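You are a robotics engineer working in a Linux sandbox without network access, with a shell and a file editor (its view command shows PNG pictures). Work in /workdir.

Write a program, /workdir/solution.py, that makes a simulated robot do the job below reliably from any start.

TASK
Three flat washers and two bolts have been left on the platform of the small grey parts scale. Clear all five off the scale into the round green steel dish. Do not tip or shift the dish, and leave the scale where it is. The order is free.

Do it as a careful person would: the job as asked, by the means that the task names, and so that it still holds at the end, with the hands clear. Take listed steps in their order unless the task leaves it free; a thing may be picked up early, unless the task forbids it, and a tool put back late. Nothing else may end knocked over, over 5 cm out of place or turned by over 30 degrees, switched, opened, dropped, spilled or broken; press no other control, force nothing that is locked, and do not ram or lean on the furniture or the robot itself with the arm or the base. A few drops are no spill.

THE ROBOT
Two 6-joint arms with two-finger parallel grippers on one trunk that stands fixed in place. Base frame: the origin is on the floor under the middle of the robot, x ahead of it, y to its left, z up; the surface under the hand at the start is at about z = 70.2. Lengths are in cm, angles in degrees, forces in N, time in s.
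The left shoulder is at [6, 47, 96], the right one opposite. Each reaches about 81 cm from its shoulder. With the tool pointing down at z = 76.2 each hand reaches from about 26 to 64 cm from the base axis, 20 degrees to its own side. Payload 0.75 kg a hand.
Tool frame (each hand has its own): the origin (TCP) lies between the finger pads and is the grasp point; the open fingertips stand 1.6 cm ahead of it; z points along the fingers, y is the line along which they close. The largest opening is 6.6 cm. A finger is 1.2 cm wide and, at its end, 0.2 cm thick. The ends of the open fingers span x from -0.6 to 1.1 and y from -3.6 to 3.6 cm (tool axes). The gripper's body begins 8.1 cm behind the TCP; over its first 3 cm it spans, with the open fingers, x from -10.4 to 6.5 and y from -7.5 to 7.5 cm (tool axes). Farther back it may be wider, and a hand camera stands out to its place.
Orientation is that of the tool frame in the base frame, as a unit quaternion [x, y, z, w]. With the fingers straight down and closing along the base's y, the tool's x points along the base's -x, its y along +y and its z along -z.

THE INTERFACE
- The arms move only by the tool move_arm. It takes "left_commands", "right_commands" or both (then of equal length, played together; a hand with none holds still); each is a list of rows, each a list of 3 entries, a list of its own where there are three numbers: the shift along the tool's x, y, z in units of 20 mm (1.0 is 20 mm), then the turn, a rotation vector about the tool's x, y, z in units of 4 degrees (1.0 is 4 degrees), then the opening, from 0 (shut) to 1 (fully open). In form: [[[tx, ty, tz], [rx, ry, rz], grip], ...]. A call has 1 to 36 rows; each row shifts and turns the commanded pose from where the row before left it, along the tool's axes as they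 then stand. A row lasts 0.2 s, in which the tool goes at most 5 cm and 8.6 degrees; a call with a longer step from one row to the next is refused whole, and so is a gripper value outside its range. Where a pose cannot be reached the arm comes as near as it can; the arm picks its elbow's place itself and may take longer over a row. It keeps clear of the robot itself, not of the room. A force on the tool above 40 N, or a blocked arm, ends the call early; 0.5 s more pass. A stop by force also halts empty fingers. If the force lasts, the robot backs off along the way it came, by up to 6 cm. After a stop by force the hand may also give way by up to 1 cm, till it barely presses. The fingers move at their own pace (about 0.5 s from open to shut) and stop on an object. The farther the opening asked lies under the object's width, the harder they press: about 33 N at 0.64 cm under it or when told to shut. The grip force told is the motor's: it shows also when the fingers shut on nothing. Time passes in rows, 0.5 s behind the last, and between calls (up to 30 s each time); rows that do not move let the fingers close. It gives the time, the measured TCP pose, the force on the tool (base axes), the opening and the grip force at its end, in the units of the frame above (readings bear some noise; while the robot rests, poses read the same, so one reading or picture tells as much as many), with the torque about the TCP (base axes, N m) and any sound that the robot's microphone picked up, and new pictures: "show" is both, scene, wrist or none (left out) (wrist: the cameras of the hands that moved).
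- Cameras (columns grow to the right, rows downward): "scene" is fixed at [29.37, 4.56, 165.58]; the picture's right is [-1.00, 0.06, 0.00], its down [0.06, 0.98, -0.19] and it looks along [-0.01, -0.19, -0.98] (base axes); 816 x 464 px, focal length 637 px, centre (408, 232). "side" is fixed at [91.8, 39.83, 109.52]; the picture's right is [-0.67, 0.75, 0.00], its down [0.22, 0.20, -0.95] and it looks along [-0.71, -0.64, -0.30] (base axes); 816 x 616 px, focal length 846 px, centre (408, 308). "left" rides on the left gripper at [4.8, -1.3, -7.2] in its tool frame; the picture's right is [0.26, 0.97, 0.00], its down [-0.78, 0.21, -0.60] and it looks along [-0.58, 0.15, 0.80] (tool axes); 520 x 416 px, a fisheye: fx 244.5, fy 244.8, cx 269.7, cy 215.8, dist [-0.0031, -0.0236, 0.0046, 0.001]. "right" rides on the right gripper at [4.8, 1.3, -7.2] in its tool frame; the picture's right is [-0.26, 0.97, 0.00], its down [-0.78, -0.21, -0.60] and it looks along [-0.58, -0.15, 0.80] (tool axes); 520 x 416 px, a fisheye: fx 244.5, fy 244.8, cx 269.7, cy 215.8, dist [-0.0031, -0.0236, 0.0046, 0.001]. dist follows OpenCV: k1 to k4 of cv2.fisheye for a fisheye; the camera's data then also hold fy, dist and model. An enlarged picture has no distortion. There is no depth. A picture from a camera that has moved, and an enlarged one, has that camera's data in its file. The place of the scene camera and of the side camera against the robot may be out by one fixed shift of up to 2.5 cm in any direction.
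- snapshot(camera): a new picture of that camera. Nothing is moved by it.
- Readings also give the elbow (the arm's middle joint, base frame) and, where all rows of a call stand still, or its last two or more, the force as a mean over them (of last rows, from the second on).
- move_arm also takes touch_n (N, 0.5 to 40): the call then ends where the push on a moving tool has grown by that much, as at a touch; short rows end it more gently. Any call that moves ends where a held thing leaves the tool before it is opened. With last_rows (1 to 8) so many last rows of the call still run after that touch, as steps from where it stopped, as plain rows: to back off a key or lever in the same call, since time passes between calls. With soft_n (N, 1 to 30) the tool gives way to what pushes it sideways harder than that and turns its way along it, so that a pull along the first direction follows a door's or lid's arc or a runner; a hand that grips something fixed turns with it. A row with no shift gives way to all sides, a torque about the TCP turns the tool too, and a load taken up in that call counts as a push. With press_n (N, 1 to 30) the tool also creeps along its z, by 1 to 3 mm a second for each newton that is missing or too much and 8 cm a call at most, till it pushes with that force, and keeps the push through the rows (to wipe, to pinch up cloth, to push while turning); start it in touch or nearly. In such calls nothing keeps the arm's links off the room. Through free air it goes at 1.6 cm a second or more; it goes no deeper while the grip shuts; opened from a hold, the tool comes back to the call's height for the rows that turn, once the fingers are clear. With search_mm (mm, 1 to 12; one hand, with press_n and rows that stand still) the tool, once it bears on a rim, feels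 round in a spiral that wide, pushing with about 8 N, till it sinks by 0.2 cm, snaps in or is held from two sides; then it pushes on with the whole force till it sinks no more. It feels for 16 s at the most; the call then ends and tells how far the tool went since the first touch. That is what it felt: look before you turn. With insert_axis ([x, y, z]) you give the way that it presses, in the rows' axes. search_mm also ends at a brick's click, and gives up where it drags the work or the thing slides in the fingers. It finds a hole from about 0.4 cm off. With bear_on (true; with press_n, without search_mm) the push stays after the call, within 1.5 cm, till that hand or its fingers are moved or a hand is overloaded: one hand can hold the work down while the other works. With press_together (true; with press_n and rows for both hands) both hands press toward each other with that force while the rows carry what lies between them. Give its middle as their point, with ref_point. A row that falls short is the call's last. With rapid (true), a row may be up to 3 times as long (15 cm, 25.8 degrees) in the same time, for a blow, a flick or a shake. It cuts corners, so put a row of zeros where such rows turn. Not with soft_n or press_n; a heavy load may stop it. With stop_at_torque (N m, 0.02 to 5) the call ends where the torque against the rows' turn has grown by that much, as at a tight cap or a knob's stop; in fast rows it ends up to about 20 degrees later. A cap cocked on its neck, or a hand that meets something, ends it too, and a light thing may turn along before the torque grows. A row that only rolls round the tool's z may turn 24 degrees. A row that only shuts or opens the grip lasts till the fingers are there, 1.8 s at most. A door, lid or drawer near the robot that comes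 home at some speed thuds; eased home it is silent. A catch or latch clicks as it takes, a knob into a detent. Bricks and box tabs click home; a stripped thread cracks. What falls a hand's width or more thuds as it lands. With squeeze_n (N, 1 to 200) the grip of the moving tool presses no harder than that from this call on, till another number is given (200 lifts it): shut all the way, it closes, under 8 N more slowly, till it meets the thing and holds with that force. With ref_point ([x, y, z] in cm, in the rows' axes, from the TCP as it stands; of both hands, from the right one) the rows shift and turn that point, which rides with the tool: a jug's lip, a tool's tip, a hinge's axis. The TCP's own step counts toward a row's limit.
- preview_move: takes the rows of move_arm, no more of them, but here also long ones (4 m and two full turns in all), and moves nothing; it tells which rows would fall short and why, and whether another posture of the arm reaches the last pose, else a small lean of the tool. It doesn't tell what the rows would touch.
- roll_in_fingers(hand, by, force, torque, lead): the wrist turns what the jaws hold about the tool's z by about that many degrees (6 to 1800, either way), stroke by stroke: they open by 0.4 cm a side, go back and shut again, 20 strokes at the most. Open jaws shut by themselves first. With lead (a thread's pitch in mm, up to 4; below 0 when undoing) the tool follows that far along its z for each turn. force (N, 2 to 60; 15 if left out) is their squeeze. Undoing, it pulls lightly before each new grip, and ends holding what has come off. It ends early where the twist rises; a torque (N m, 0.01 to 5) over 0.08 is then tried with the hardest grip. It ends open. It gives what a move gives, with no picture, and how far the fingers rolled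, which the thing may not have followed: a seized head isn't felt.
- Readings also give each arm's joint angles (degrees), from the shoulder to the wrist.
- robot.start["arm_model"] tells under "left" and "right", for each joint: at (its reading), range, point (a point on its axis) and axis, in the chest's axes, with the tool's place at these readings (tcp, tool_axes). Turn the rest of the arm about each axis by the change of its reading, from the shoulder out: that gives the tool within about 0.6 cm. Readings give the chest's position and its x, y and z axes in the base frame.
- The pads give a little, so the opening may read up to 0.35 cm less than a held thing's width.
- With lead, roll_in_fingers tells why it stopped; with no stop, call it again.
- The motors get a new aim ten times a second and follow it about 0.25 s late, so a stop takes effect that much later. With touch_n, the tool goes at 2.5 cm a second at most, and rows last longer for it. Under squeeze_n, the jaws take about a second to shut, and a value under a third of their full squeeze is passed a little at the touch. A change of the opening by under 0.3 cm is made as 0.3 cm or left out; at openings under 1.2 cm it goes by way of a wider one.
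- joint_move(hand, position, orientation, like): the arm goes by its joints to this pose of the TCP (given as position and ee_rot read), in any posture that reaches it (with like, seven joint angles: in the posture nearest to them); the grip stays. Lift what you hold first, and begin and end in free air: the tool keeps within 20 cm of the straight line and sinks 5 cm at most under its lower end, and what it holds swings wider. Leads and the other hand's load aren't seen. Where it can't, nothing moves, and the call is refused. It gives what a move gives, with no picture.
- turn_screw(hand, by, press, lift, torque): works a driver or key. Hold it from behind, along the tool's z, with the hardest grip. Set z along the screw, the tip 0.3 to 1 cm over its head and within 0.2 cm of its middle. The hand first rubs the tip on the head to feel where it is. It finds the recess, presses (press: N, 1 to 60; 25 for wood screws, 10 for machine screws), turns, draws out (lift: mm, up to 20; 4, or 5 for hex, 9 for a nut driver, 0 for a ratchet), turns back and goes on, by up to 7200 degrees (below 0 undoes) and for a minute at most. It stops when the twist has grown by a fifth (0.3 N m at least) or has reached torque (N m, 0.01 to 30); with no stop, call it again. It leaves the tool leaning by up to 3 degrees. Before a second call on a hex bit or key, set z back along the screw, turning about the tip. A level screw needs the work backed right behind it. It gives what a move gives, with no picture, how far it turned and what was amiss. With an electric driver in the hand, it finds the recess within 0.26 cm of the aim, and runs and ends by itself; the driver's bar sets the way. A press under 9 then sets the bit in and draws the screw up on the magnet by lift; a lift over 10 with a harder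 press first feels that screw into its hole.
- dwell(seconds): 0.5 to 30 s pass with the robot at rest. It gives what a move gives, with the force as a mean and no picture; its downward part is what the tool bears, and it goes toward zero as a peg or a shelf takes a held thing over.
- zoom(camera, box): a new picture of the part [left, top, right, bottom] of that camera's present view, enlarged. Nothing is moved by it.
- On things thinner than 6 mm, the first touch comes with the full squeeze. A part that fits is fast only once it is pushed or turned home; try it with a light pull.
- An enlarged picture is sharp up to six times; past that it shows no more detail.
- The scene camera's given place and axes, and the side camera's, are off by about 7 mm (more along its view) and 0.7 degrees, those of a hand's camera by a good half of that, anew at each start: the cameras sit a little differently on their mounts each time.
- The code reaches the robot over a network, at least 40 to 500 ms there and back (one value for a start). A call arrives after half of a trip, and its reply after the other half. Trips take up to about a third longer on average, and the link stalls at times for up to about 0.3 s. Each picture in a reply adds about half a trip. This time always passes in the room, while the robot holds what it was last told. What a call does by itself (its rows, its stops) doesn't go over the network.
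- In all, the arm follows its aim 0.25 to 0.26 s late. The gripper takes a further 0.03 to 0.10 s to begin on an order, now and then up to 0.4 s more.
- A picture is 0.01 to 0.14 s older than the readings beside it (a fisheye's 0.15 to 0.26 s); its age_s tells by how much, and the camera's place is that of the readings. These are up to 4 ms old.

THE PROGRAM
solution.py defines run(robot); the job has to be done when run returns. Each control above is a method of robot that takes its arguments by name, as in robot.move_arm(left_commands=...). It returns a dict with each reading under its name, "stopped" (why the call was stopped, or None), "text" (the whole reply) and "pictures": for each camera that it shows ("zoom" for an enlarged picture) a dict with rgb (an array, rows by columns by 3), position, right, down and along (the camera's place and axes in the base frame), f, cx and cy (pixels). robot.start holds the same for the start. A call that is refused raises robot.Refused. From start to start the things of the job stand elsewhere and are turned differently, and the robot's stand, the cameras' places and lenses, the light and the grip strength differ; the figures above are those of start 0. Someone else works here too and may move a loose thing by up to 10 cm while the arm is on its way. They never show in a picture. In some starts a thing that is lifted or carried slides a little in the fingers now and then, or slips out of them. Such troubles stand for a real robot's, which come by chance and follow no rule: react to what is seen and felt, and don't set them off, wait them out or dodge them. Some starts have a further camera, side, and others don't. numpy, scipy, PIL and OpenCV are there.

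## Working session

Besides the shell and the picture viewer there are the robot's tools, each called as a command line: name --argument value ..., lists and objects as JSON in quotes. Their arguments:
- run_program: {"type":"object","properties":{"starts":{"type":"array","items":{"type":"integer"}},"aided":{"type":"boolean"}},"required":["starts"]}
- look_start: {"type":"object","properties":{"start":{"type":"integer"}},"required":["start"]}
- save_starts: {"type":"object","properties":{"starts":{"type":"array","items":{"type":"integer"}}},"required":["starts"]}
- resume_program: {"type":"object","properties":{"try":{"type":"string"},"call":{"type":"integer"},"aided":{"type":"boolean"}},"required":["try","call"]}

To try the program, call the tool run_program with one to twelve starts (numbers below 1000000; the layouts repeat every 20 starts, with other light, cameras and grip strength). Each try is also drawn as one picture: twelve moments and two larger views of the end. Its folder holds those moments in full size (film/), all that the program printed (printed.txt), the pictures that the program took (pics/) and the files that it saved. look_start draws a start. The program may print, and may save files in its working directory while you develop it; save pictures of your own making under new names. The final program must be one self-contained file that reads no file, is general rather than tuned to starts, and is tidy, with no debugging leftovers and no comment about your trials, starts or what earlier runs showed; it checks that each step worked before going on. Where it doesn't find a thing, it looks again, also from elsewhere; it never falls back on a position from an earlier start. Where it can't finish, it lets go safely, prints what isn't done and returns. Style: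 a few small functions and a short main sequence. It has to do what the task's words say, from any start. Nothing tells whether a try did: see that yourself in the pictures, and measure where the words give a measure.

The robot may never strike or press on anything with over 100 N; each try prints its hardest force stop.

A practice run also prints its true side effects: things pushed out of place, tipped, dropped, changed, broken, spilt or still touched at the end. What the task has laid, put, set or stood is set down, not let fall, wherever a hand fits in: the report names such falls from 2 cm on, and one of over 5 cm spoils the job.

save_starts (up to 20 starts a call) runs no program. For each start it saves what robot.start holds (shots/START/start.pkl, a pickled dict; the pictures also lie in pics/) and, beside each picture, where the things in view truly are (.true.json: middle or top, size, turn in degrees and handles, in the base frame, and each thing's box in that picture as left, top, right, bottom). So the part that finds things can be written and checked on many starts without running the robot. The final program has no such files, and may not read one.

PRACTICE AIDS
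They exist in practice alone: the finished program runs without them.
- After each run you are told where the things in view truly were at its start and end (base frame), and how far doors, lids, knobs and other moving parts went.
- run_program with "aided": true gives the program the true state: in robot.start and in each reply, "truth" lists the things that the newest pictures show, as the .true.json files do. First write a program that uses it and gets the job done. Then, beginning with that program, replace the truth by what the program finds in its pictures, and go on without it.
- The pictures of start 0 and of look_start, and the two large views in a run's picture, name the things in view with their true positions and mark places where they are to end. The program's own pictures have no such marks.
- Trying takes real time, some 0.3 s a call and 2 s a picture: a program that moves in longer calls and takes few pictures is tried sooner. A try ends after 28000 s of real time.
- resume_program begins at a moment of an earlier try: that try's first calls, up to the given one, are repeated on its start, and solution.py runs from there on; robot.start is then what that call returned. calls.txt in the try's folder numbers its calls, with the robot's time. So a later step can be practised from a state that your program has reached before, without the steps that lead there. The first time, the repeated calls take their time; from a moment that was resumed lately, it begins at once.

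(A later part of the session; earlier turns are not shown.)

View /tmp/m.png

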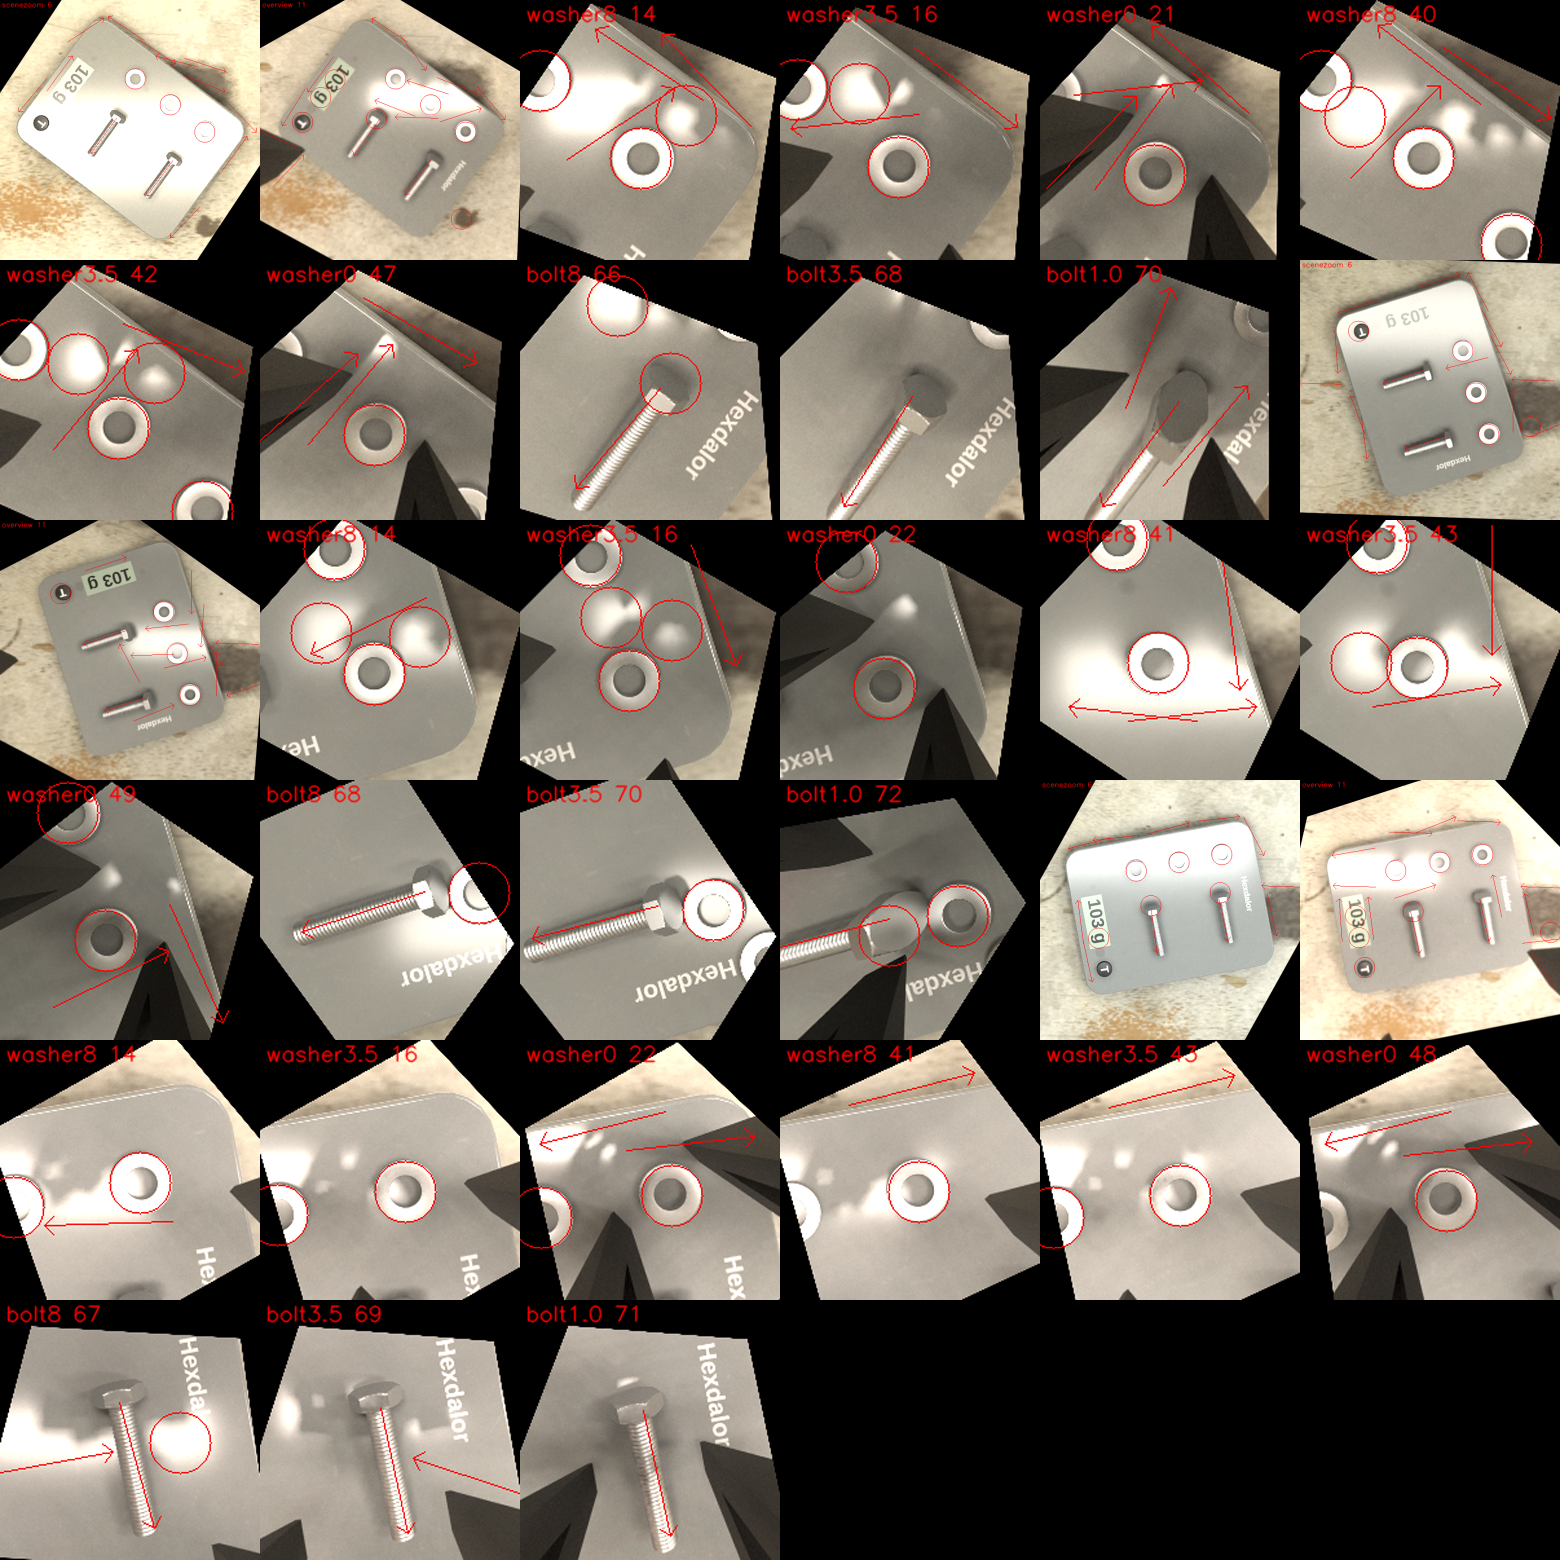

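```bash
cd /workdir; ls dev dev/src runs; cat dev/src/10_head.py dev/src/20_view.py dev/src/30_scene.py
```

```text
dev:
an1.py
lib.py
mont.py
p1.py
p2.py
p3.py
probe_lib.py
rec.py
src
t_parts.py
t_reg.py
t_scene.py
vis0.py

dev/src:
10_head.py
20_view.py
30_scene.py
40_map.py
45_parts.py
50_hand.py

runs:
002_start0
003_start14
003_start19
003_start5
003_start9
006_start14
006_start19
006_start2
"""Clear three washers and two bolts off the parts scale into the green dish.

The scene camera's picture of the bench serves as a map. Hand pictures are matched against its grain, which
tells where a hand truly is. Lengths are in cm, angles in degrees, places in the frame of that map.
"""
import copy
from dataclasses import dataclass

import cv2
import numpy as np
from scipy import ndimage, optimize
from scipy.spatial.transform import Rotation

BENCH_Z = 70.2
SCALE_Z, SCALE_HALF, SCALE_CORNER = BENCH_Z + 1.8, np.array([8.5, 11.0]), 2.0
BUTTON = np.array([5.5, -8.6])                    # the tare button, in the scale's own axes
DISH_RADIUS, DISH_FLOOR_Z, DISH_RIM_Z = 6.2, BENCH_Z + 0.4, BENCH_Z + 3.6
UP = np.array([0.0, 0.0, 1.0])


# ---------------------------------------------------------------- pictures

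def unit(angle):
    return np.stack([np.cos(np.radians(angle)), np.sin(np.radians(angle))], -1)


def turned(xy, angle):
    return np.asarray(xy) @ np.array([unit(angle), unit(angle + 90)])


def at_height(xy, z):
    xy = np.asarray(xy, float)
    return np.concatenate([xy, np.full(xy.shape[:-1] + (1,), z)], -1)


def ring(xy, radius):
    return xy + radius * unit(np.arange(0, 360, 30))


def blur(image, sigma):
    return cv2.GaussianBlur(np.asarray(image, np.float32), (0, 0), sigma)


def correlate(image, kernel):
    return cv2.filter2D(np.asarray(image, np.float32), -1, kernel.astype(np.float32), borderType=cv2.BORDER_CONSTANT)


class Grid:
    """A square of cells on a level plane, res to the cm; rows run along x, columns along y."""

    def __init__(self, centre, half, res):
        steps = np.arange(-round(half * res), round(half * res) + 1) / res
        self.res = res
        self.xy = np.stack(np.meshgrid(centre[0] + steps, centre[1] + steps, indexing="ij"), -1)

    def peak(self, score):
        return self.xy.reshape(-1, 2)[score.argmax()], float(score.max())


class View:
    """A picture with its camera, pinhole or fisheye."""

    def __init__(self, picture):
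        self.rgb = picture["rgb"]
        self.position = np.array(picture["position"], float)
        self.rot = Rotation.from_matrix(np.array([picture["right"], picture["down"], picture["along"]]).T)
        self.focal = np.array([picture["f"], picture.get("fy", picture["f"])])
        self.centre = np.array([picture["cx"], picture["cy"]]) - 0.5
        self.size = np.array(self.rgb.shape[1::-1])
        self.dist = picture.get("dist")

    def placed(self, position, rot):
        view = copy.copy(self)
        view.position, view.rot = position, rot
        return view

    def stretch(self, angle):
        return 1 + sum(k * np.minimum(angle, 1.4) ** (2 * i + 2) for i, k in enumerate(self.dist))

    def project(self, points):
        local = (points - self.position) @ self.rot.as_matrix()
        side, depth = local[..., :2], local[..., 2:]
        if self.dist is None:
            return side / np.maximum(depth, 1e-3) * self.focal + self.centre
        radius = np.linalg.norm(side, axis=-1, keepdims=True) + 1e-9
        angle = np.arctan2(radius, depth)
        return side / radius * angle * self.stretch(angle) * self.focal + self.centre

    def hit(self, pixels, z):
        """Where the rays of these pixels meet the level plane at height z."""
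        side = (pixels - self.centre) / self.focal
        depth = np.ones_like(side[..., :1])
        if self.dist is not None:
            angle = radius = np.linalg.norm(side, axis=-1, keepdims=True) + 1e-9
            for _ in range(8):
                angle = radius / self.stretch(angle)
            side, depth = side / radius * np.sin(angle), np.cos(angle)
        ray = np.concatenate([side, depth], -1) @ self.rot.as_matrix().T
        return self.position[:2] + ray[..., :2] * (z - self.position[2]) / ray[..., 2:]

    def sample(self, xy, z):
        """The colours at an array of places on the level plane at height z; black outside the picture."""
        pixels = self.project(at_height(xy, z)).astype(np.float32)
        return cv2.remap(self.rgb, pixels, None, cv2.INTER_LINEAR).astype(np.float32)

    def box(self, points):
        """The part of the picture that holds these points."""
        pixels = self.project(points)
        low = np.clip(pixels.min(0), 0, self.size - 40)
        high = np.clip(pixels.max(0), low + 40, self.size)
        return [int(v) for v in (*low, *high)]


def lit(rgb):
    """Which cells show something other than the black robot or the void outside the picture."""
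    grey = rgb.mean(-1)
    return grey > 0.42 * np.percentile(grey[grey > 0], 90) if grey.any() else grey > 0


# ---------------------------------------------------------------- the scale and the dish

def plate_distance(local):
    """Signed distance from the edge of the scale's platform, for places in the scale's own axes."""
    over = np.abs(local) - SCALE_HALF + SCALE_CORNER
    return np.linalg.norm(np.maximum(over, 0), axis=-1) + np.minimum(over.max(-1), 0) - SCALE_CORNER


@dataclass
class Scale:
    xy: np.ndarray
    yaw: float

    def distance(self, xy):
        return plate_distance(turned(xy - self.xy, -self.yaw))

    def button(self):
        return self.xy + turned(BUTTON, self.yaw)


def spot_scale(view):
    """The scale, roughly: a plate of its size that is greyer than the bench around it."""
    grid, patch = Grid((45, 0), 45, 2), Grid((0, 0), 16, 2)
    rgb = view.sample(grid.xy, SCALE_Z)
    seen = lit(rgb)
    cool = np.log((rgb[..., 2] + 8) / (rgb[..., 0] + 8))
    cool = np.clip((cool - np.median(cool[seen])) / 0.05 - 1, -1, 1) * seen
    found = []
    for yaw in range(0, 180, 4):
        distance = plate_distance(turned(patch.xy, -yaw))
        inside, around = distance < 0, (distance > 0.3) & (distance < 3)
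        xy, score = grid.peak(correlate(cool, inside / inside.sum() - around / around.sum()))
        found.append((score, yaw, xy))
    score, yaw, xy = max(found, key=lambda item: item[0])
    note('spot_scale', score)
    return Scale(xy, yaw) if score > 0.7 else None


def fit_scale(view, scale):
    """The scale fitted to its edges, and how much larger it looks than it is."""
    sides = [(normal, along) for normal in (0, 90, 180, 270) for along in np.linspace(-1, 1, 25)]
    normals = unit(np.array([normal for normal, _ in sides]))
    rim = np.array([unit(n) * SCALE_HALF + along * unit(n + 90) * (SCALE_HALF - SCALE_CORNER) for n, along in sides])
    fit = np.array([*scale.xy, scale.yaw, 1.0])
    for reach, tolerance in ((1.2, 0.2), (0.5, 0.05)):
        offsets = np.arange(-reach, reach, 0.03)
        lines = fit[:2] + turned(rim[:, None] * fit[3] + normals[:, None] * offsets[:, None], fit[2])
        rgb = np.log(view.sample(lines, SCALE_Z - 0.1) + 8)
        step = np.linalg.norm(ndimage.gaussian_filter(rgb, (0.7, 2, 0), order=(0, 1, 0)), axis=-1)
        edge = lines[np.arange(len(lines)), step.argmax(1)]
        fit = optimize.least_squares(lambda x: plate_distance(turned(edge - x[:2], -x[2]) / x[3]), fit,
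                                     loss="cauchy", f_scale=tolerance, x_scale=[1, 1, 5, 0.1]).x
    ends = [Scale(fit[:2], fit[2]), Scale(fit[:2], fit[2] + 180)]
    disc = Grid((0, 0), 0.6, 10).xy
    return min(ends, key=lambda end: np.median(view.sample(end.button() + disc, SCALE_Z))), fit[3]


def greenness(rgb):
    red, green, blue = np.moveaxis(np.log(rgb + 8), -1, 0)
    tint = green - 0.75 * red - 0.25 * blue
    return tint - np.median(tint[lit(rgb)])


def spot_dish(view):
    """The dish, roughly: a green disc of its size."""
    grid = Grid((40, 0), 45, 4)
    rgb = view.sample(grid.xy, (BENCH_Z + DISH_RIM_Z) / 2)
    green = (blur(greenness(rgb), 1) > 0.1) & (rgb.sum(-1) > 0)
    radius = np.linalg.norm(Grid((0, 0), 9, 4).xy, axis=-1)
    inside, around = radius < DISH_RADIUS, (radius > DISH_RADIUS + 0.5) & (radius < 9)
    xy, score = grid.peak(correlate(green, inside / inside.sum() - around / around.sum()))
    note('spot_dish', score)
    return xy if score > 0.5 else None
```

```bash
cd /workdir; cat dev/src/40_map.py dev/src/45_parts.py dev/src/50_hand.py
```

```text
# ---------------------------------------------------------------- the map of the bench

def grain(view, grid):
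    """The bench's fine pattern seen from straight above, and where it is in view."""
    fine = np.mean([view.sample(grid.xy + 0.35 / grid.res * unit(a), BENCH_Z) for a in (45, 135, 225, 315)], 0)
    shade = np.log(fine.mean(-1) + 8)
    return blur(shade, 0.15 * grid.res) - blur(shade, 0.8 * grid.res), lit(fine)


def summit(score):
    """The place of the highest score to a fraction of a cell, or None if it lies on the border."""
    row, col = np.unravel_index(score.argmax(), score.shape)
    if not (0 < row < len(score) - 1 and 0 < col < len(score) - 1):
        return None
    lines = np.array([score[row - 1:row + 2, col], score[row, col - 1:col + 2]])
    return np.array([row, col]) + lines @ [-1, 0, 1] / (lines @ [-2, 4, -2] + 1e-9)


class BenchMap:
    """The bench's grain as the scene camera saw it, without the scale and the dish."""

    PATCH = 12

    def __init__(self, view, scale, dish):
        self.grid = Grid((42, 0), 42, 6)
        self.grain, seen = grain(view, self.grid)
        self.bare = seen & (scale.distance(self.grid.xy) > 1.2)
        self.bare &= np.linalg.norm(self.grid.xy - dish, axis=-1) > DISH_RADIUS + 1.5

    def match(self, view, reach):
        """Patches of the bench: where this view puts them and where the map has them."""
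        pattern, seen = grain(view, self.grid)
        steep = np.linalg.norm(self.grid.xy - view.position[:2], axis=-1) < 2.4 * (view.position[2] - BENCH_Z)
        half, search = self.PATCH, round(reach * self.grid.res)
        usable = ndimage.minimum_filter(seen & steep & self.bare, 2 * half + 3)
        wide, pairs = half + search, []
        for row in range(wide, len(pattern) - wide, half):
            for col in np.arange(wide, len(pattern) - wide, half):
                if not usable[row, col]:
                    continue
                score = cv2.matchTemplate(self.grain[row - wide:row + wide + 1, col - wide:col + wide + 1],
                                          pattern[row - half:row + half + 1, col - half:col + half + 1],
                                          cv2.TM_CCOEFF_NORMED)
                best = summit(score)
                if best is not None and score.max() > 0.45:
                    pairs.append(self.grid.xy[row, col] + [(0, 0), (best - search) / self.grid.res])
        return np.array(pairs).reshape(-1, 2, 2).swapaxes(0, 1)

    def locate(self, guess, doubt):
        """The view with its camera's true pose, or None; doubt is how far off the guess may be, in cm."""
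        def moved(x):
            return guess.placed(guess.position + x[:3], Rotation.from_rotvec(x[3:], degrees=True) * guess.rot)

        fit, spread = np.zeros(6), doubt * np.array([0.5, 0.5, 0.5, 1, 1, 1])
        for reach in (1.5 * doubt + 1, 1.0, 0.6):
            apparent, true = self.match(moved(fit), reach)
            if len(true) < 20:
                note('locate few', reach, len(true))
                return None
            pixels = moved(fit).project(at_height(apparent, BENCH_Z))
            fit[:2] += np.median(true - apparent, 0)
            fit = optimize.least_squares(
                lambda x: np.r_[(moved(x).hit(pixels, BENCH_Z) - true).ravel() * 7 / reach, x / spread],
                fit, loss="cauchy").x
        good = np.linalg.norm(moved(fit).hit(pixels, BENCH_Z) - true, axis=1) < 0.15
        note('locate', len(good), good.sum(), fit)
        return moved(fit) if good.sum() >= 20 and good.mean() > 0.6 else None


# ---------------------------------------------------------------- washers and bolts

WASHER_RADII, WASHER_HEIGHT = (1.2, 0.65), 0.25
SHANK_RADIUS, SHANK_LENGTH, HEAD_LENGTH, HEAD_RADIUS = 0.5, 5.0, 0.75, 0.92
BOLT_AXIS_HEIGHT = 0.7
PART_RES = 20


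@dataclass
class Part:
    kind: str
    xy: np.ndarray                                # a washer's middle, or the middle of a bolt's shank
    z: float                                      # of what it lies on
    score: float
    yaw: float = 0.0                              # from a bolt's head to its point


def edge_field(shade, sigma, floor):
    """Which way edges run, as complex numbers of doubled angle; all edges well over floor count alike."""
    slope = ndimage.gaussian_filter(shade, sigma, order=(1, 0)) + 1j * ndimage.gaussian_filter(shade, sigma, order=(0, 1))
    return slope ** 2 / (np.abs(slope) ** 2 + floor ** 2)


def picture_edges(view, grid, z, sigma):
    rgb = view.sample(grid.xy, z)
    grey = rgb.mean(-1)
    usable = ndimage.minimum_filter(grey > 0.3 * np.median(grey[grey > 0]), 7)
    return edge_field(np.log(grey + 8), sigma, 0.012 / sigma) * usable


def agreement(field, template):
    """How well the edges around each cell follow the template's, from -1 to 1."""
    return correlate(field.real, template.real) + correlate(field.imag, template.imag)


def peaks(grid, score, least, apart):
    top = (score == ndimage.maximum_filter(score, round(2 * apart * grid.res))) & (score > least)
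    return list(zip(*np.nonzero(top)))


def washers_in(view, grid, z):
    patch = Grid((0, 0), 1.5, grid.res).xy @ [1, 1j]
    field = picture_edges(view, grid, z + WASHER_HEIGHT, 1.0)
    circles = [np.exp(-((np.abs(patch) - radius) / 0.05) ** 2) for radius in WASHER_RADII]
    outer, inner = [agreement(field, np.exp(2j * np.angle(patch)) * c / c.sum()) for c in circles]
    score = np.minimum(outer, inner)
    return [Part("washer", grid.xy[cell], z, score[cell]) for cell in peaks(grid, score, 0.3, 1.0)]


def bolt_template(yaw, slant, res):
    """The edges of a lying bolt; slant is how far its picture shifts for each cm of height."""
    patch = Grid((0, 0), 5, res)
    around = unit(np.arange(0, 360, 30))
    ends = -SHANK_LENGTH / 2 + np.array([SHANK_LENGTH, 0, -HEAD_LENGTH])
    masks = []
    for radius, span in ((SHANK_RADIUS, ends[:2]), (HEAD_RADIUS, ends[1:])):
        points = np.array([turned((x, radius * side), yaw) + radius * up * slant for x in span for side, up in around])
        cells = np.round((points[:, ::-1] * res + len(patch.xy) // 2) * 16).astype(np.int32)
        masks.append(cv2.fillConvexPoly(np.zeros(patch.xy.shape[:2], np.uint8), cv2.convexHull(cells), 1, shift=4))
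    shank, head = masks
    outline = edge_field(np.maximum(shank, head).astype(float), 1.0, 0.2)
    along = np.exp(2j * np.radians(yaw + 90))
    flanks = along * shank * (1 - head)
    local = turned(patch.xy, -yaw)
    beyond = along * (np.abs(local[..., 1]) < 0.7) * (local[..., 0] > 2.9) * (local[..., 0] < 4.4)
    return 0.7 * outline / np.abs(outline).sum() + 0.3 * flanks / np.abs(flanks).sum() - 0.2 * beyond / np.abs(beyond).sum()


def bolts_in(view, grid, z):
    field = picture_edges(view, grid, z + BOLT_AXIS_HEIGHT, 1.6)[::2, ::2]
    coarse = Grid(grid.xy.mean((0, 1)), (len(grid.xy) // 2) / grid.res, grid.res / 2)
    slant = (grid.xy.mean((0, 1)) - view.position[:2]) / (view.position[2] - z - BOLT_AXIS_HEIGHT)
    yaws = np.arange(0, 360, 4)
    scores = np.array([agreement(field, bolt_template(yaw, slant, coarse.res)) for yaw in yaws])
    score = scores.max(0)
    return [Part("bolt", coarse.xy[cell], z, score[cell], yaws[scores.argmax(0)[cell]])
            for cell in peaks(coarse, score, 0.2, 1.2)]


# ---------------------------------------------------------------- the hands

TIP = np.array([0.4, 0.0, 1.6])                   # between the ends of the fingers, in the tool's axes
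WRIST = np.array([0.0, 0.0, -20.0])
TIP_HALF_WIDTH, FULL_OPENING, ARM_LENGTH = 0.5, 6.6, 60.6


def posture(heading, lean, roll=0.0):
    """The tool pointing down, its tip swung out by lean along heading and to the side by roll."""
    heading, lean, roll = np.broadcast_arrays(heading, lean, roll)
    return Rotation.from_euler("ZXY", np.stack([heading, roll, 180 - lean], -1), degrees=True)


def finger_corner(view, guess):
    """The inner near corner of a fingertip, in a view that is placed in the tool's axes; None if unclear."""
    grid, patch = Grid(guess, 1.8, 50), Grid((0, 0), 0.7, 50)
    back, out = -patch.xy[..., 0], patch.xy[..., 1] * np.sign(guess[1])
    finger = (out >= 0) & (back >= 0.38 * np.maximum(out - 0.15, 0))
    shade = np.log(view.sample(grid.xy, 0).mean(-1) + 8)
    score = cv2.matchTemplate(shade - blur(shade, 5), blur(finger, 5) - blur(finger, 1), cv2.TM_CCOEFF_NORMED)
    best = summit(score)
    return None if best is None or score.max() < 0.55 else guess + (best - len(score) // 2) / grid.res


class Hand:
    """One arm. Its tip and rot are the true pose: the readings, corrected by what its camera saw last."""

    def __init__(self, robot, side):
        self.robot, self.side = robot, side
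        self.shoulder = np.array(robot.start["chest position"]) + robot.start["arm_model"][side]["point"][1]
        self.shift, self.twist, self.doubt = np.zeros(3), Rotation.identity(), 3.0
        self.take(robot.start)
        self.aim, self.opening = (self.read_tip, self.read_rot), FULL_OPENING
        camera = View(robot.start["pictures"][side])
        self.mount_rot = self.read_rot.inv() * camera.rot
        self.mount = self.read_rot.inv().apply(camera.position - self.read_tip)
        self.lens = self.mount                    # where the camera truly sits, from the tip

    def take(self, reply):
        self.read_rot = Rotation.from_quat(reply[f"{self.side}_ee_rot"])
        self.read_tip = np.array(reply[f"{self.side}_position"]) + self.read_rot.apply(TIP)
        self.width = reply[f"{self.side}_grip_width"]

    @property
    def tip(self):
        return self.read_tip + self.shift

    @property
    def rot(self):
        return self.twist * self.read_rot

    def bearing(self, xy):
        way = np.asarray(xy)[..., :2] - self.shoulder[:2]
        return np.degrees(np.arctan2(way[..., 1], way[..., 0]))

    def reaches(self, tip, rot):
        """Whether the arm gets there short of full stretch and of the shoulder's lower stop."""
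        wrist = tip - self.shift + (self.twist.inv() * rot).apply(WRIST - TIP) - self.shoulder
        span = np.linalg.norm(wrist, axis=-1)
        upper_arm = np.degrees(np.arccos(np.minimum(span / ARM_LENGTH, 1)) + np.arcsin(wrist[..., 2] / span))
        return (span < ARM_LENGTH - 1.5) & (upper_arm > 12.5)

    def rows(self, tip, rot, pace):
        """Rows that take the commanded pose straight to this one, at pace cm a row."""
        start, start_rot = self.aim
        turn = (start_rot.inv() * rot).as_rotvec(degrees=True)
        count = int(max(np.linalg.norm(tip - start) / pace, np.linalg.norm(turn) / min(3 * pace, 7))) + 1
        share = np.linspace(0, 1, count + 1)[:, None]
        rots = start_rot * Rotation.from_rotvec(share * turn, degrees=True)
        steps = rots[:-1].inv().apply(np.diff(start + share * (tip - start) - rots.apply(TIP), axis=0))
        return [[(step / 2).tolist(), (turn / count / 4).tolist(), self.opening / FULL_OPENING] for step in steps]

    def play(self, tip, rot, pace, rest=1):
        """Command this pose, as the readings have it. False if the robot stopped on the way."""
        rows = self.rows(tip, rot, pace) + [[[0, 0, 0], [0, 0, 0], self.opening / FULL_OPENING]] * rest
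        for first in range(0, len(rows), 36):
            reply = self.robot.move_arm(**{f"{self.side}_commands": rows[first:first + 36]})
            self.take(reply)
            if reply["stopped"]:
                note('STOPPED', reply["stopped"])
                self.aim = self.read_tip, self.read_rot
                return False
        self.aim = tip, rot
        note('play', self.side[0], 'tip', self.tip, 'lag', self.read_tip - tip, 'w', self.width, 'Fz', reply[f"{self.side}_force"][2])
        return True

    def go(self, tip, rot, pace=3.0):
        """Head for a true pose; friction leaves the tool up to some 2 cm behind."""
        return self.play(tip - self.shift, self.twist.inv() * rot, pace)

    def nudge(self, tip, rot, pace=1.0):
        """Move the command by as much as the tool still lies from a true pose."""
        turn = self.twist.inv() * rot * self.read_rot.inv()
        return self.play(self.aim[0] + tip - self.tip, turn * self.aim[1], pace)

    def grip(self, opening):
        self.opening = opening
        return self.play(*self.aim, pace=1.0, rest=5)

    def view(self, picture):
        """A picture of this hand's camera, with the pose that the camera truly has."""
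        view = View(picture)
        read_rot = view.rot * self.mount_rot.inv()
        tip = view.position - read_rot.apply(self.mount) + self.shift
        return view.placed(tip + (self.twist * read_rot).apply(self.lens), self.twist * view.rot)

    def snapshot(self):
        return self.view(self.robot.snapshot(camera=self.side)["pictures"][self.side])

    def zoom(self, points):
        """An enlarged picture of these points."""
        box = self.view_now().box(points)
        return self.view(self.robot.zoom(camera=self.side, box=box)["pictures"]["zoom"])

    def view_now(self):
        camera = View(self.robot.start["pictures"][self.side])
        return camera.placed(self.tip + self.rot.apply(self.lens), self.rot * self.mount_rot)

    def find_itself(self, bench):
        """Match a picture against the map and correct the pose by it. True if that worked."""
        guess = self.snapshot()
        true = bench.locate(guess, self.doubt)
        if true is not None:
            def tip_of(view):
                return view.position - (view.rot * self.mount_rot.inv()).apply(self.lens)

            self.shift = self.shift + tip_of(true) - tip_of(guess)
            self.twist = true.rot * guess.rot.inv() * self.twist
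            self.doubt = 0.7
            note('found itself', self.side, self.shift, self.twist.as_rotvec(degrees=True))
        return true is not None

    def find_fingertips(self):
        """Measure where the camera sits against the fingertips' near corners. True if both were seen."""
        corners = np.array([[TIP_HALF_WIDTH, side * self.width / 2] for side in (-1, 1)])
        around = at_height(np.concatenate([ring(corner, 2.0) for corner in corners]), 0)
        view = self.zoom(self.tip + self.rot.apply(around)).placed(self.mount, self.mount_rot)
        seen = [finger_corner(view, corner) for corner in corners]
        note('fingertips', self.side, seen)
        if seen[0] is None or seen[1] is None or abs(seen[1][0] - seen[0][0]) > 0.15:
            return False
        shrink = self.width / np.linalg.norm(seen[1] - seen[0])
        self.lens = at_height(corners.mean(0), 0) + shrink * (self.mount - at_height(np.mean(seen, 0), 0))
        note('lens', self.lens - self.mount)
        return True
```

```bash
cd /workdir; cat dev/rec.py dev/p3.py dev/lib.py dev/t_parts.py dev/mont.py
```

```text
import pickle, time
class Rec:
    def __init__(s,robot):
        s._r=robot; s.start=robot.start; s.Refused=robot.Refused; s.L=[('start',{},robot.start,'')]; s.tag=''; s.last=robot.start
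    def __getattr__(s,name):
        def f(**k):
            o=getattr(s._r,name)(**k); s.L.append((name,k,o,s.tag)); s.last=o; return o
        return f
REC=None; NOTES=[]; VIEWS=[]
np.set_printoptions(precision=2,suppress=True,linewidth=200)
def note(*a):
    NOTES.append(f'[{len(REC.L)-1}] '+' '.join(f'{x:.2f}' if isinstance(x,(float,np.floating)) else str(x) for x in a))
def keep(tag,view,*more):
    VIEWS.append((tag,len(REC.L)-1,dict(view.__dict__),more))
_run=run
def run(robot):
    global REC
    REC=Rec(robot)
    try: _run(REC)
    finally:
        open('notes.txt','w').write('\n'.join(NOTES)+'\n')
        for n,k,o,t in REC.L:
            if n!='start' and 'pictures' in o: o['pictures']={c:{a:b for a,b in p.items() if a!='rgb'} for c,p in o['pictures'].items()}
        pickle.dump((REC.L,VIEWS),open('log.pkl','wb'))
def park(hand):
    hand.opening=FULL_OPENING
    hand.go(np.r_[hand.tip[:2],max(hand.tip[2],97)],hand.rot) if hand.tip[2]>90 else None
    spot=hand.shoulder+[25,0,3]
    hand.go(spot,posture(0,0))
def least_lean(hand,tip,heading,back=0,lo=0):
    for lean in range(lo,42):
        R=posture(heading,lean)
        if hand.reaches(tip-R.apply([0,0,back]),R): break
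    return lean
def ring(xy,r,z): return at_height(xy+r*unit(np.arange(0,360,30)),z)
def run(robot):
    T=robot.start['truth']; S=[t for t in T if t['name']=='parts scale'][0]
    hands=[Hand(robot,s) for s in('left','right')]
    for h in hands: park(h)
    v=View(robot.snapshot(camera='scene')['pictures']['scene'])
    scale=spot_scale(v); dish=spot_dish(v)
    z=View(robot.zoom(camera='scene',box=v.box(ring(scale.xy,15,SCALE_Z)))['pictures']['zoom'])
    scale,k=fit_scale(z,scale); note('k',k)
    pos=np.r_[v.position[:2],SCALE_Z+(v.position[2]-SCALE_Z)/k]
    v=v.placed(pos,v.rot); z=z.placed(pos,z.rot)
    scale=Scale(pos[:2]+(scale.xy-pos[:2])/k,scale.yaw); dish=spot_dish(v)
    def tomap(p): return scale.xy+turned(np.array(p[:2])-S['centre'][:2],scale.yaw-S['yaw'])
    def truth(): return [(t['name'],tomap(t['centre']),t['centre'][2],t.get('yaw',0)+scale.yaw-S['yaw']) for t in robot.last['truth']]
    keep('scene',v,scale.xy,scale.yaw,truth()); keep('scenezoom',z,truth())
    keep('dishzoom',View(robot.zoom(camera='scene',box=v.box(ring(dish,9,SCALE_Z)))['pictures']['zoom']).placed(pos,v.rot),truth())
    dish=tomap([t for t in T if t['name']=='washer dish'][0]['centre'])
    bench=BenchMap(v,scale,dish)
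    todo=[t for t in truth() if t[0]=='washer'][:2]+[t for t in truth() if t[0]=='bolt'][:1]
    cur=None
    for name,xy,_,yaw in todo:
        def cost(h):
            hd=h.bearing(xy)
            if name=='bolt': hd=hd+(yaw-hd+90)%180-90
            return least_lean(h,at_height(xy,SCALE_Z),hd),hd
        h=min(hands,key=lambda h:cost(h)[0])
        if h is not cur:
            if cur: cur.go(cur.tip*[1,1,0]+[3,0,92],cur.rot); park(cur)
            cur=h
            c=at_height(scale.xy,SCALE_Z); R=posture(h.bearing(c),least_lean(h,c,h.bearing(c),20,15))
            h.opening=5.0
            h.go(c-R.apply([0,0,20]),R)
            h.find_fingertips(); h.find_itself(bench)
            vv=h.zoom(ring(scale.xy,13,SCALE_Z)); keep('overview',vv,truth())
        lean,hd=cost(h); R=posture(hd,lean); note('TARGET',name,h.side,xy,hd,lean)
        low=TIP_HALF_WIDTH*np.sin(np.radians(lean))
        h.opening=3.8
        for hgt in (8,3.5,1.0):
            tip=at_height(xy+(0.45*min(lean/15,1)*unit(hd) if name=='washer' else 0),SCALE_Z+low+hgt)
            (h.go if hgt>3 else h.nudge)(tip,R)
            if hgt>5: h.find_itself(bench)
            vv=h.zoom(ring(xy,4.5,SCALE_Z)); keep(f'{name}{hgt}',vv,truth())
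            xy=min([t for t in truth() if t[0]==name],key=lambda t:np.linalg.norm(t[1]-xy))[1]
        tip=at_height(xy+(0.45*min(lean/15,1)*unit(hd) if name=='washer' else 0),SCALE_Z+low)
        if np.linalg.norm(tip[:2]-h.tip[:2])>1: h.go(tip+3*UP,R); h.nudge(tip+UP,R)
        h.nudge(tip,R)
        for _ in range(4):
            z0=h.tip[2]; h.play(h.aim[0]-0.4*UP,h.aim[1],1)
            if z0-h.tip[2]<0.1: break
        note('touch',h.tip-tip,(h.rot*R.inv()).as_rotvec(degrees=True))
        vv=h.zoom(ring(xy,4.5,SCALE_Z)); keep(f'{name}0',vv,truth())
        h.grip(0)
        keep('closed',h.zoom(ring(xy,3,SCALE_Z)))
        h.go(tip+5*UP,R,1.0); note('LIFTED',name,h.width)
        keep('lifted',h.snapshot())
        h.go(at_height(dish+[6,0],77.5),R,2); 
        for dh in (0,30,60):
            Rd=posture(h.bearing(dish)+dh*(1 if h.side=='right' else -1),lean)
            o=robot.preview_move(**{h.side+'_commands':h.rows(at_height(dish,71)-h.shift,h.twist.inv()*Rd,3)})
            note('preview',dh,lean,dish,{k:v for k,v in o.items() if k not in('truth','pictures')})
        Rd=posture(h.bearing(dish),least_lean(h,at_height(dish,71),h.bearing(dish)))
        h.go(at_height(dish,76),Rd,2); h.find_itself(bench); keep('overdish',h.snapshot(),truth())
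        h.go(at_height(dish,72),Rd,1); h.nudge(at_height(dish,71.4),Rd)
        h.grip(h.width+1.0)
        h.go(at_height(dish,81),Rd,1.5); keep('indish',h.zoom(ring(dish,7,72)),truth())
    cur.go(cur.tip*[1,1,0]+[3,0,92],cur.rot); park(cur)
    keep('dishzoom2',View(robot.zoom(camera='scene',box=v.box(ring(dish,9,SCALE_Z)))['pictures']['zoom']).placed(pos,v.rot),truth())
import glob,os,sys,pickle,json
D=os.path.dirname(os.path.abspath(__file__))
NOTES=[]
def note(*a): NOTES.append(a)
for f in sorted(glob.glob(D+'/src/*.py')): exec(compile(open(f).read(),f,'exec'))
from mont import mont
np.set_printoptions(precision=2,suppress=True,linewidth=200)
def bgr(x): return np.ascontiguousarray(np.clip(x,0,255).astype(np.uint8)[...,::-1])
def load(run):
    L,V=pickle.load(open(run+'/log.pkl','rb')); out=[]
    for tag,i,d,more in V:
        v=View.__new__(View); v.__dict__.update(d); out.append((tag,i,v,more))
    return L,out
def lab(im,t): cv2.putText(im,str(t),(4,16),0,0.55,(0,0,255),1,cv2.LINE_AA); return im
from lib import *
import time
ims=[]
for run in sys.argv[1:]:
    L,V=load(run)
    for t,i,v,m in V:
        if t not in('scenezoom','overview','washer8','washer3.5','bolt8','bolt3.5','bolt1.0','washer0'): continue
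        T=[x for x in m[0] if x[0] in('washer','bolt') and x[2]>72]
        sc=[x for x in m[0] if x[0]=='parts scale']
        if t in('scenezoom','overview'): g=Grid(sc[0][1],15,20)
        else: g=Grid(v.hit(v.size/2,72),5,20)
        t0=time.time(); P=washers_in(v,g,72)+bolts_in(v,g,72); s=''
        im=bgr(v.sample(g.xy,72.4)*1.3)
        for kind in('washer','bolt'):
            good=[];bad=[0]
            for p in P:
                if p.kind!=kind: continue
                d=min([np.linalg.norm(p.xy-x[1]-(0.4*unit(x[3]) if kind=='bolt' else 0)) for x in T if x[0]==kind]+[9])
                (good if d<1.2 else bad).append(p.score)
                c=((p.xy-g.xy[0,0])*20)[::-1]
                if p.score>.3:
                    if kind=='washer': cv2.circle(im,c.astype(int),24,(0,0,255),1)
                    else: cv2.arrowedLine(im,(c-50*unit(p.yaw)[::-1]).astype(int),(c+50*unit(p.yaw)[::-1]).astype(int),(0,0,255),1)
            s+=f' {kind} {np.array(good)} bad {max(bad):.2f}'
        print(run[-7:],t,i,s); ims.append(lab(im,f'{t} {i}'))
mont(ims[:36],6,'/tmp/m.png',(260,260))
import sys,cv2,numpy as np
def mont(ims,cols,out,size=None):
    size=size or (max(i.shape[1] for i in ims),max(i.shape[0] for i in ims))
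    T=[]
    for i in ims:
        if i.ndim==2: i=cv2.cvtColor(i,cv2.COLOR_GRAY2BGR)
        s=min(size[0]/i.shape[1],size[1]/i.shape[0]); 
        if s!=1: i=cv2.resize(i,None,fx=s,fy=s,interpolation=cv2.INTER_AREA if s<1 else cv2.INTER_CUBIC)
        t=np.zeros((size[1],size[0],3),np.uint8); i=i[:size[1],:size[0]]; t[:i.shape[0],:i.shape[1]]=i; T.append(t)
    while len(T)%cols: T.append(np.zeros_like(T[0]))
    cv2.imwrite(out,np.vstack([np.hstack(T[k:k+cols]) for k in range(0,len(T),cols)]))
if __name__=='__main__':
    ims=[]
    for f in sys.argv[3:]:
        im=cv2.imread(f); cv2.putText(im,f.split('/')[-1][:-4],(5,15),0,0.5,(0,0,255),1); ims.append(im)
    mont(ims,int(sys.argv[1]),'/tmp/m.png',tuple(map(int,sys.argv[2].split('x'))))
```

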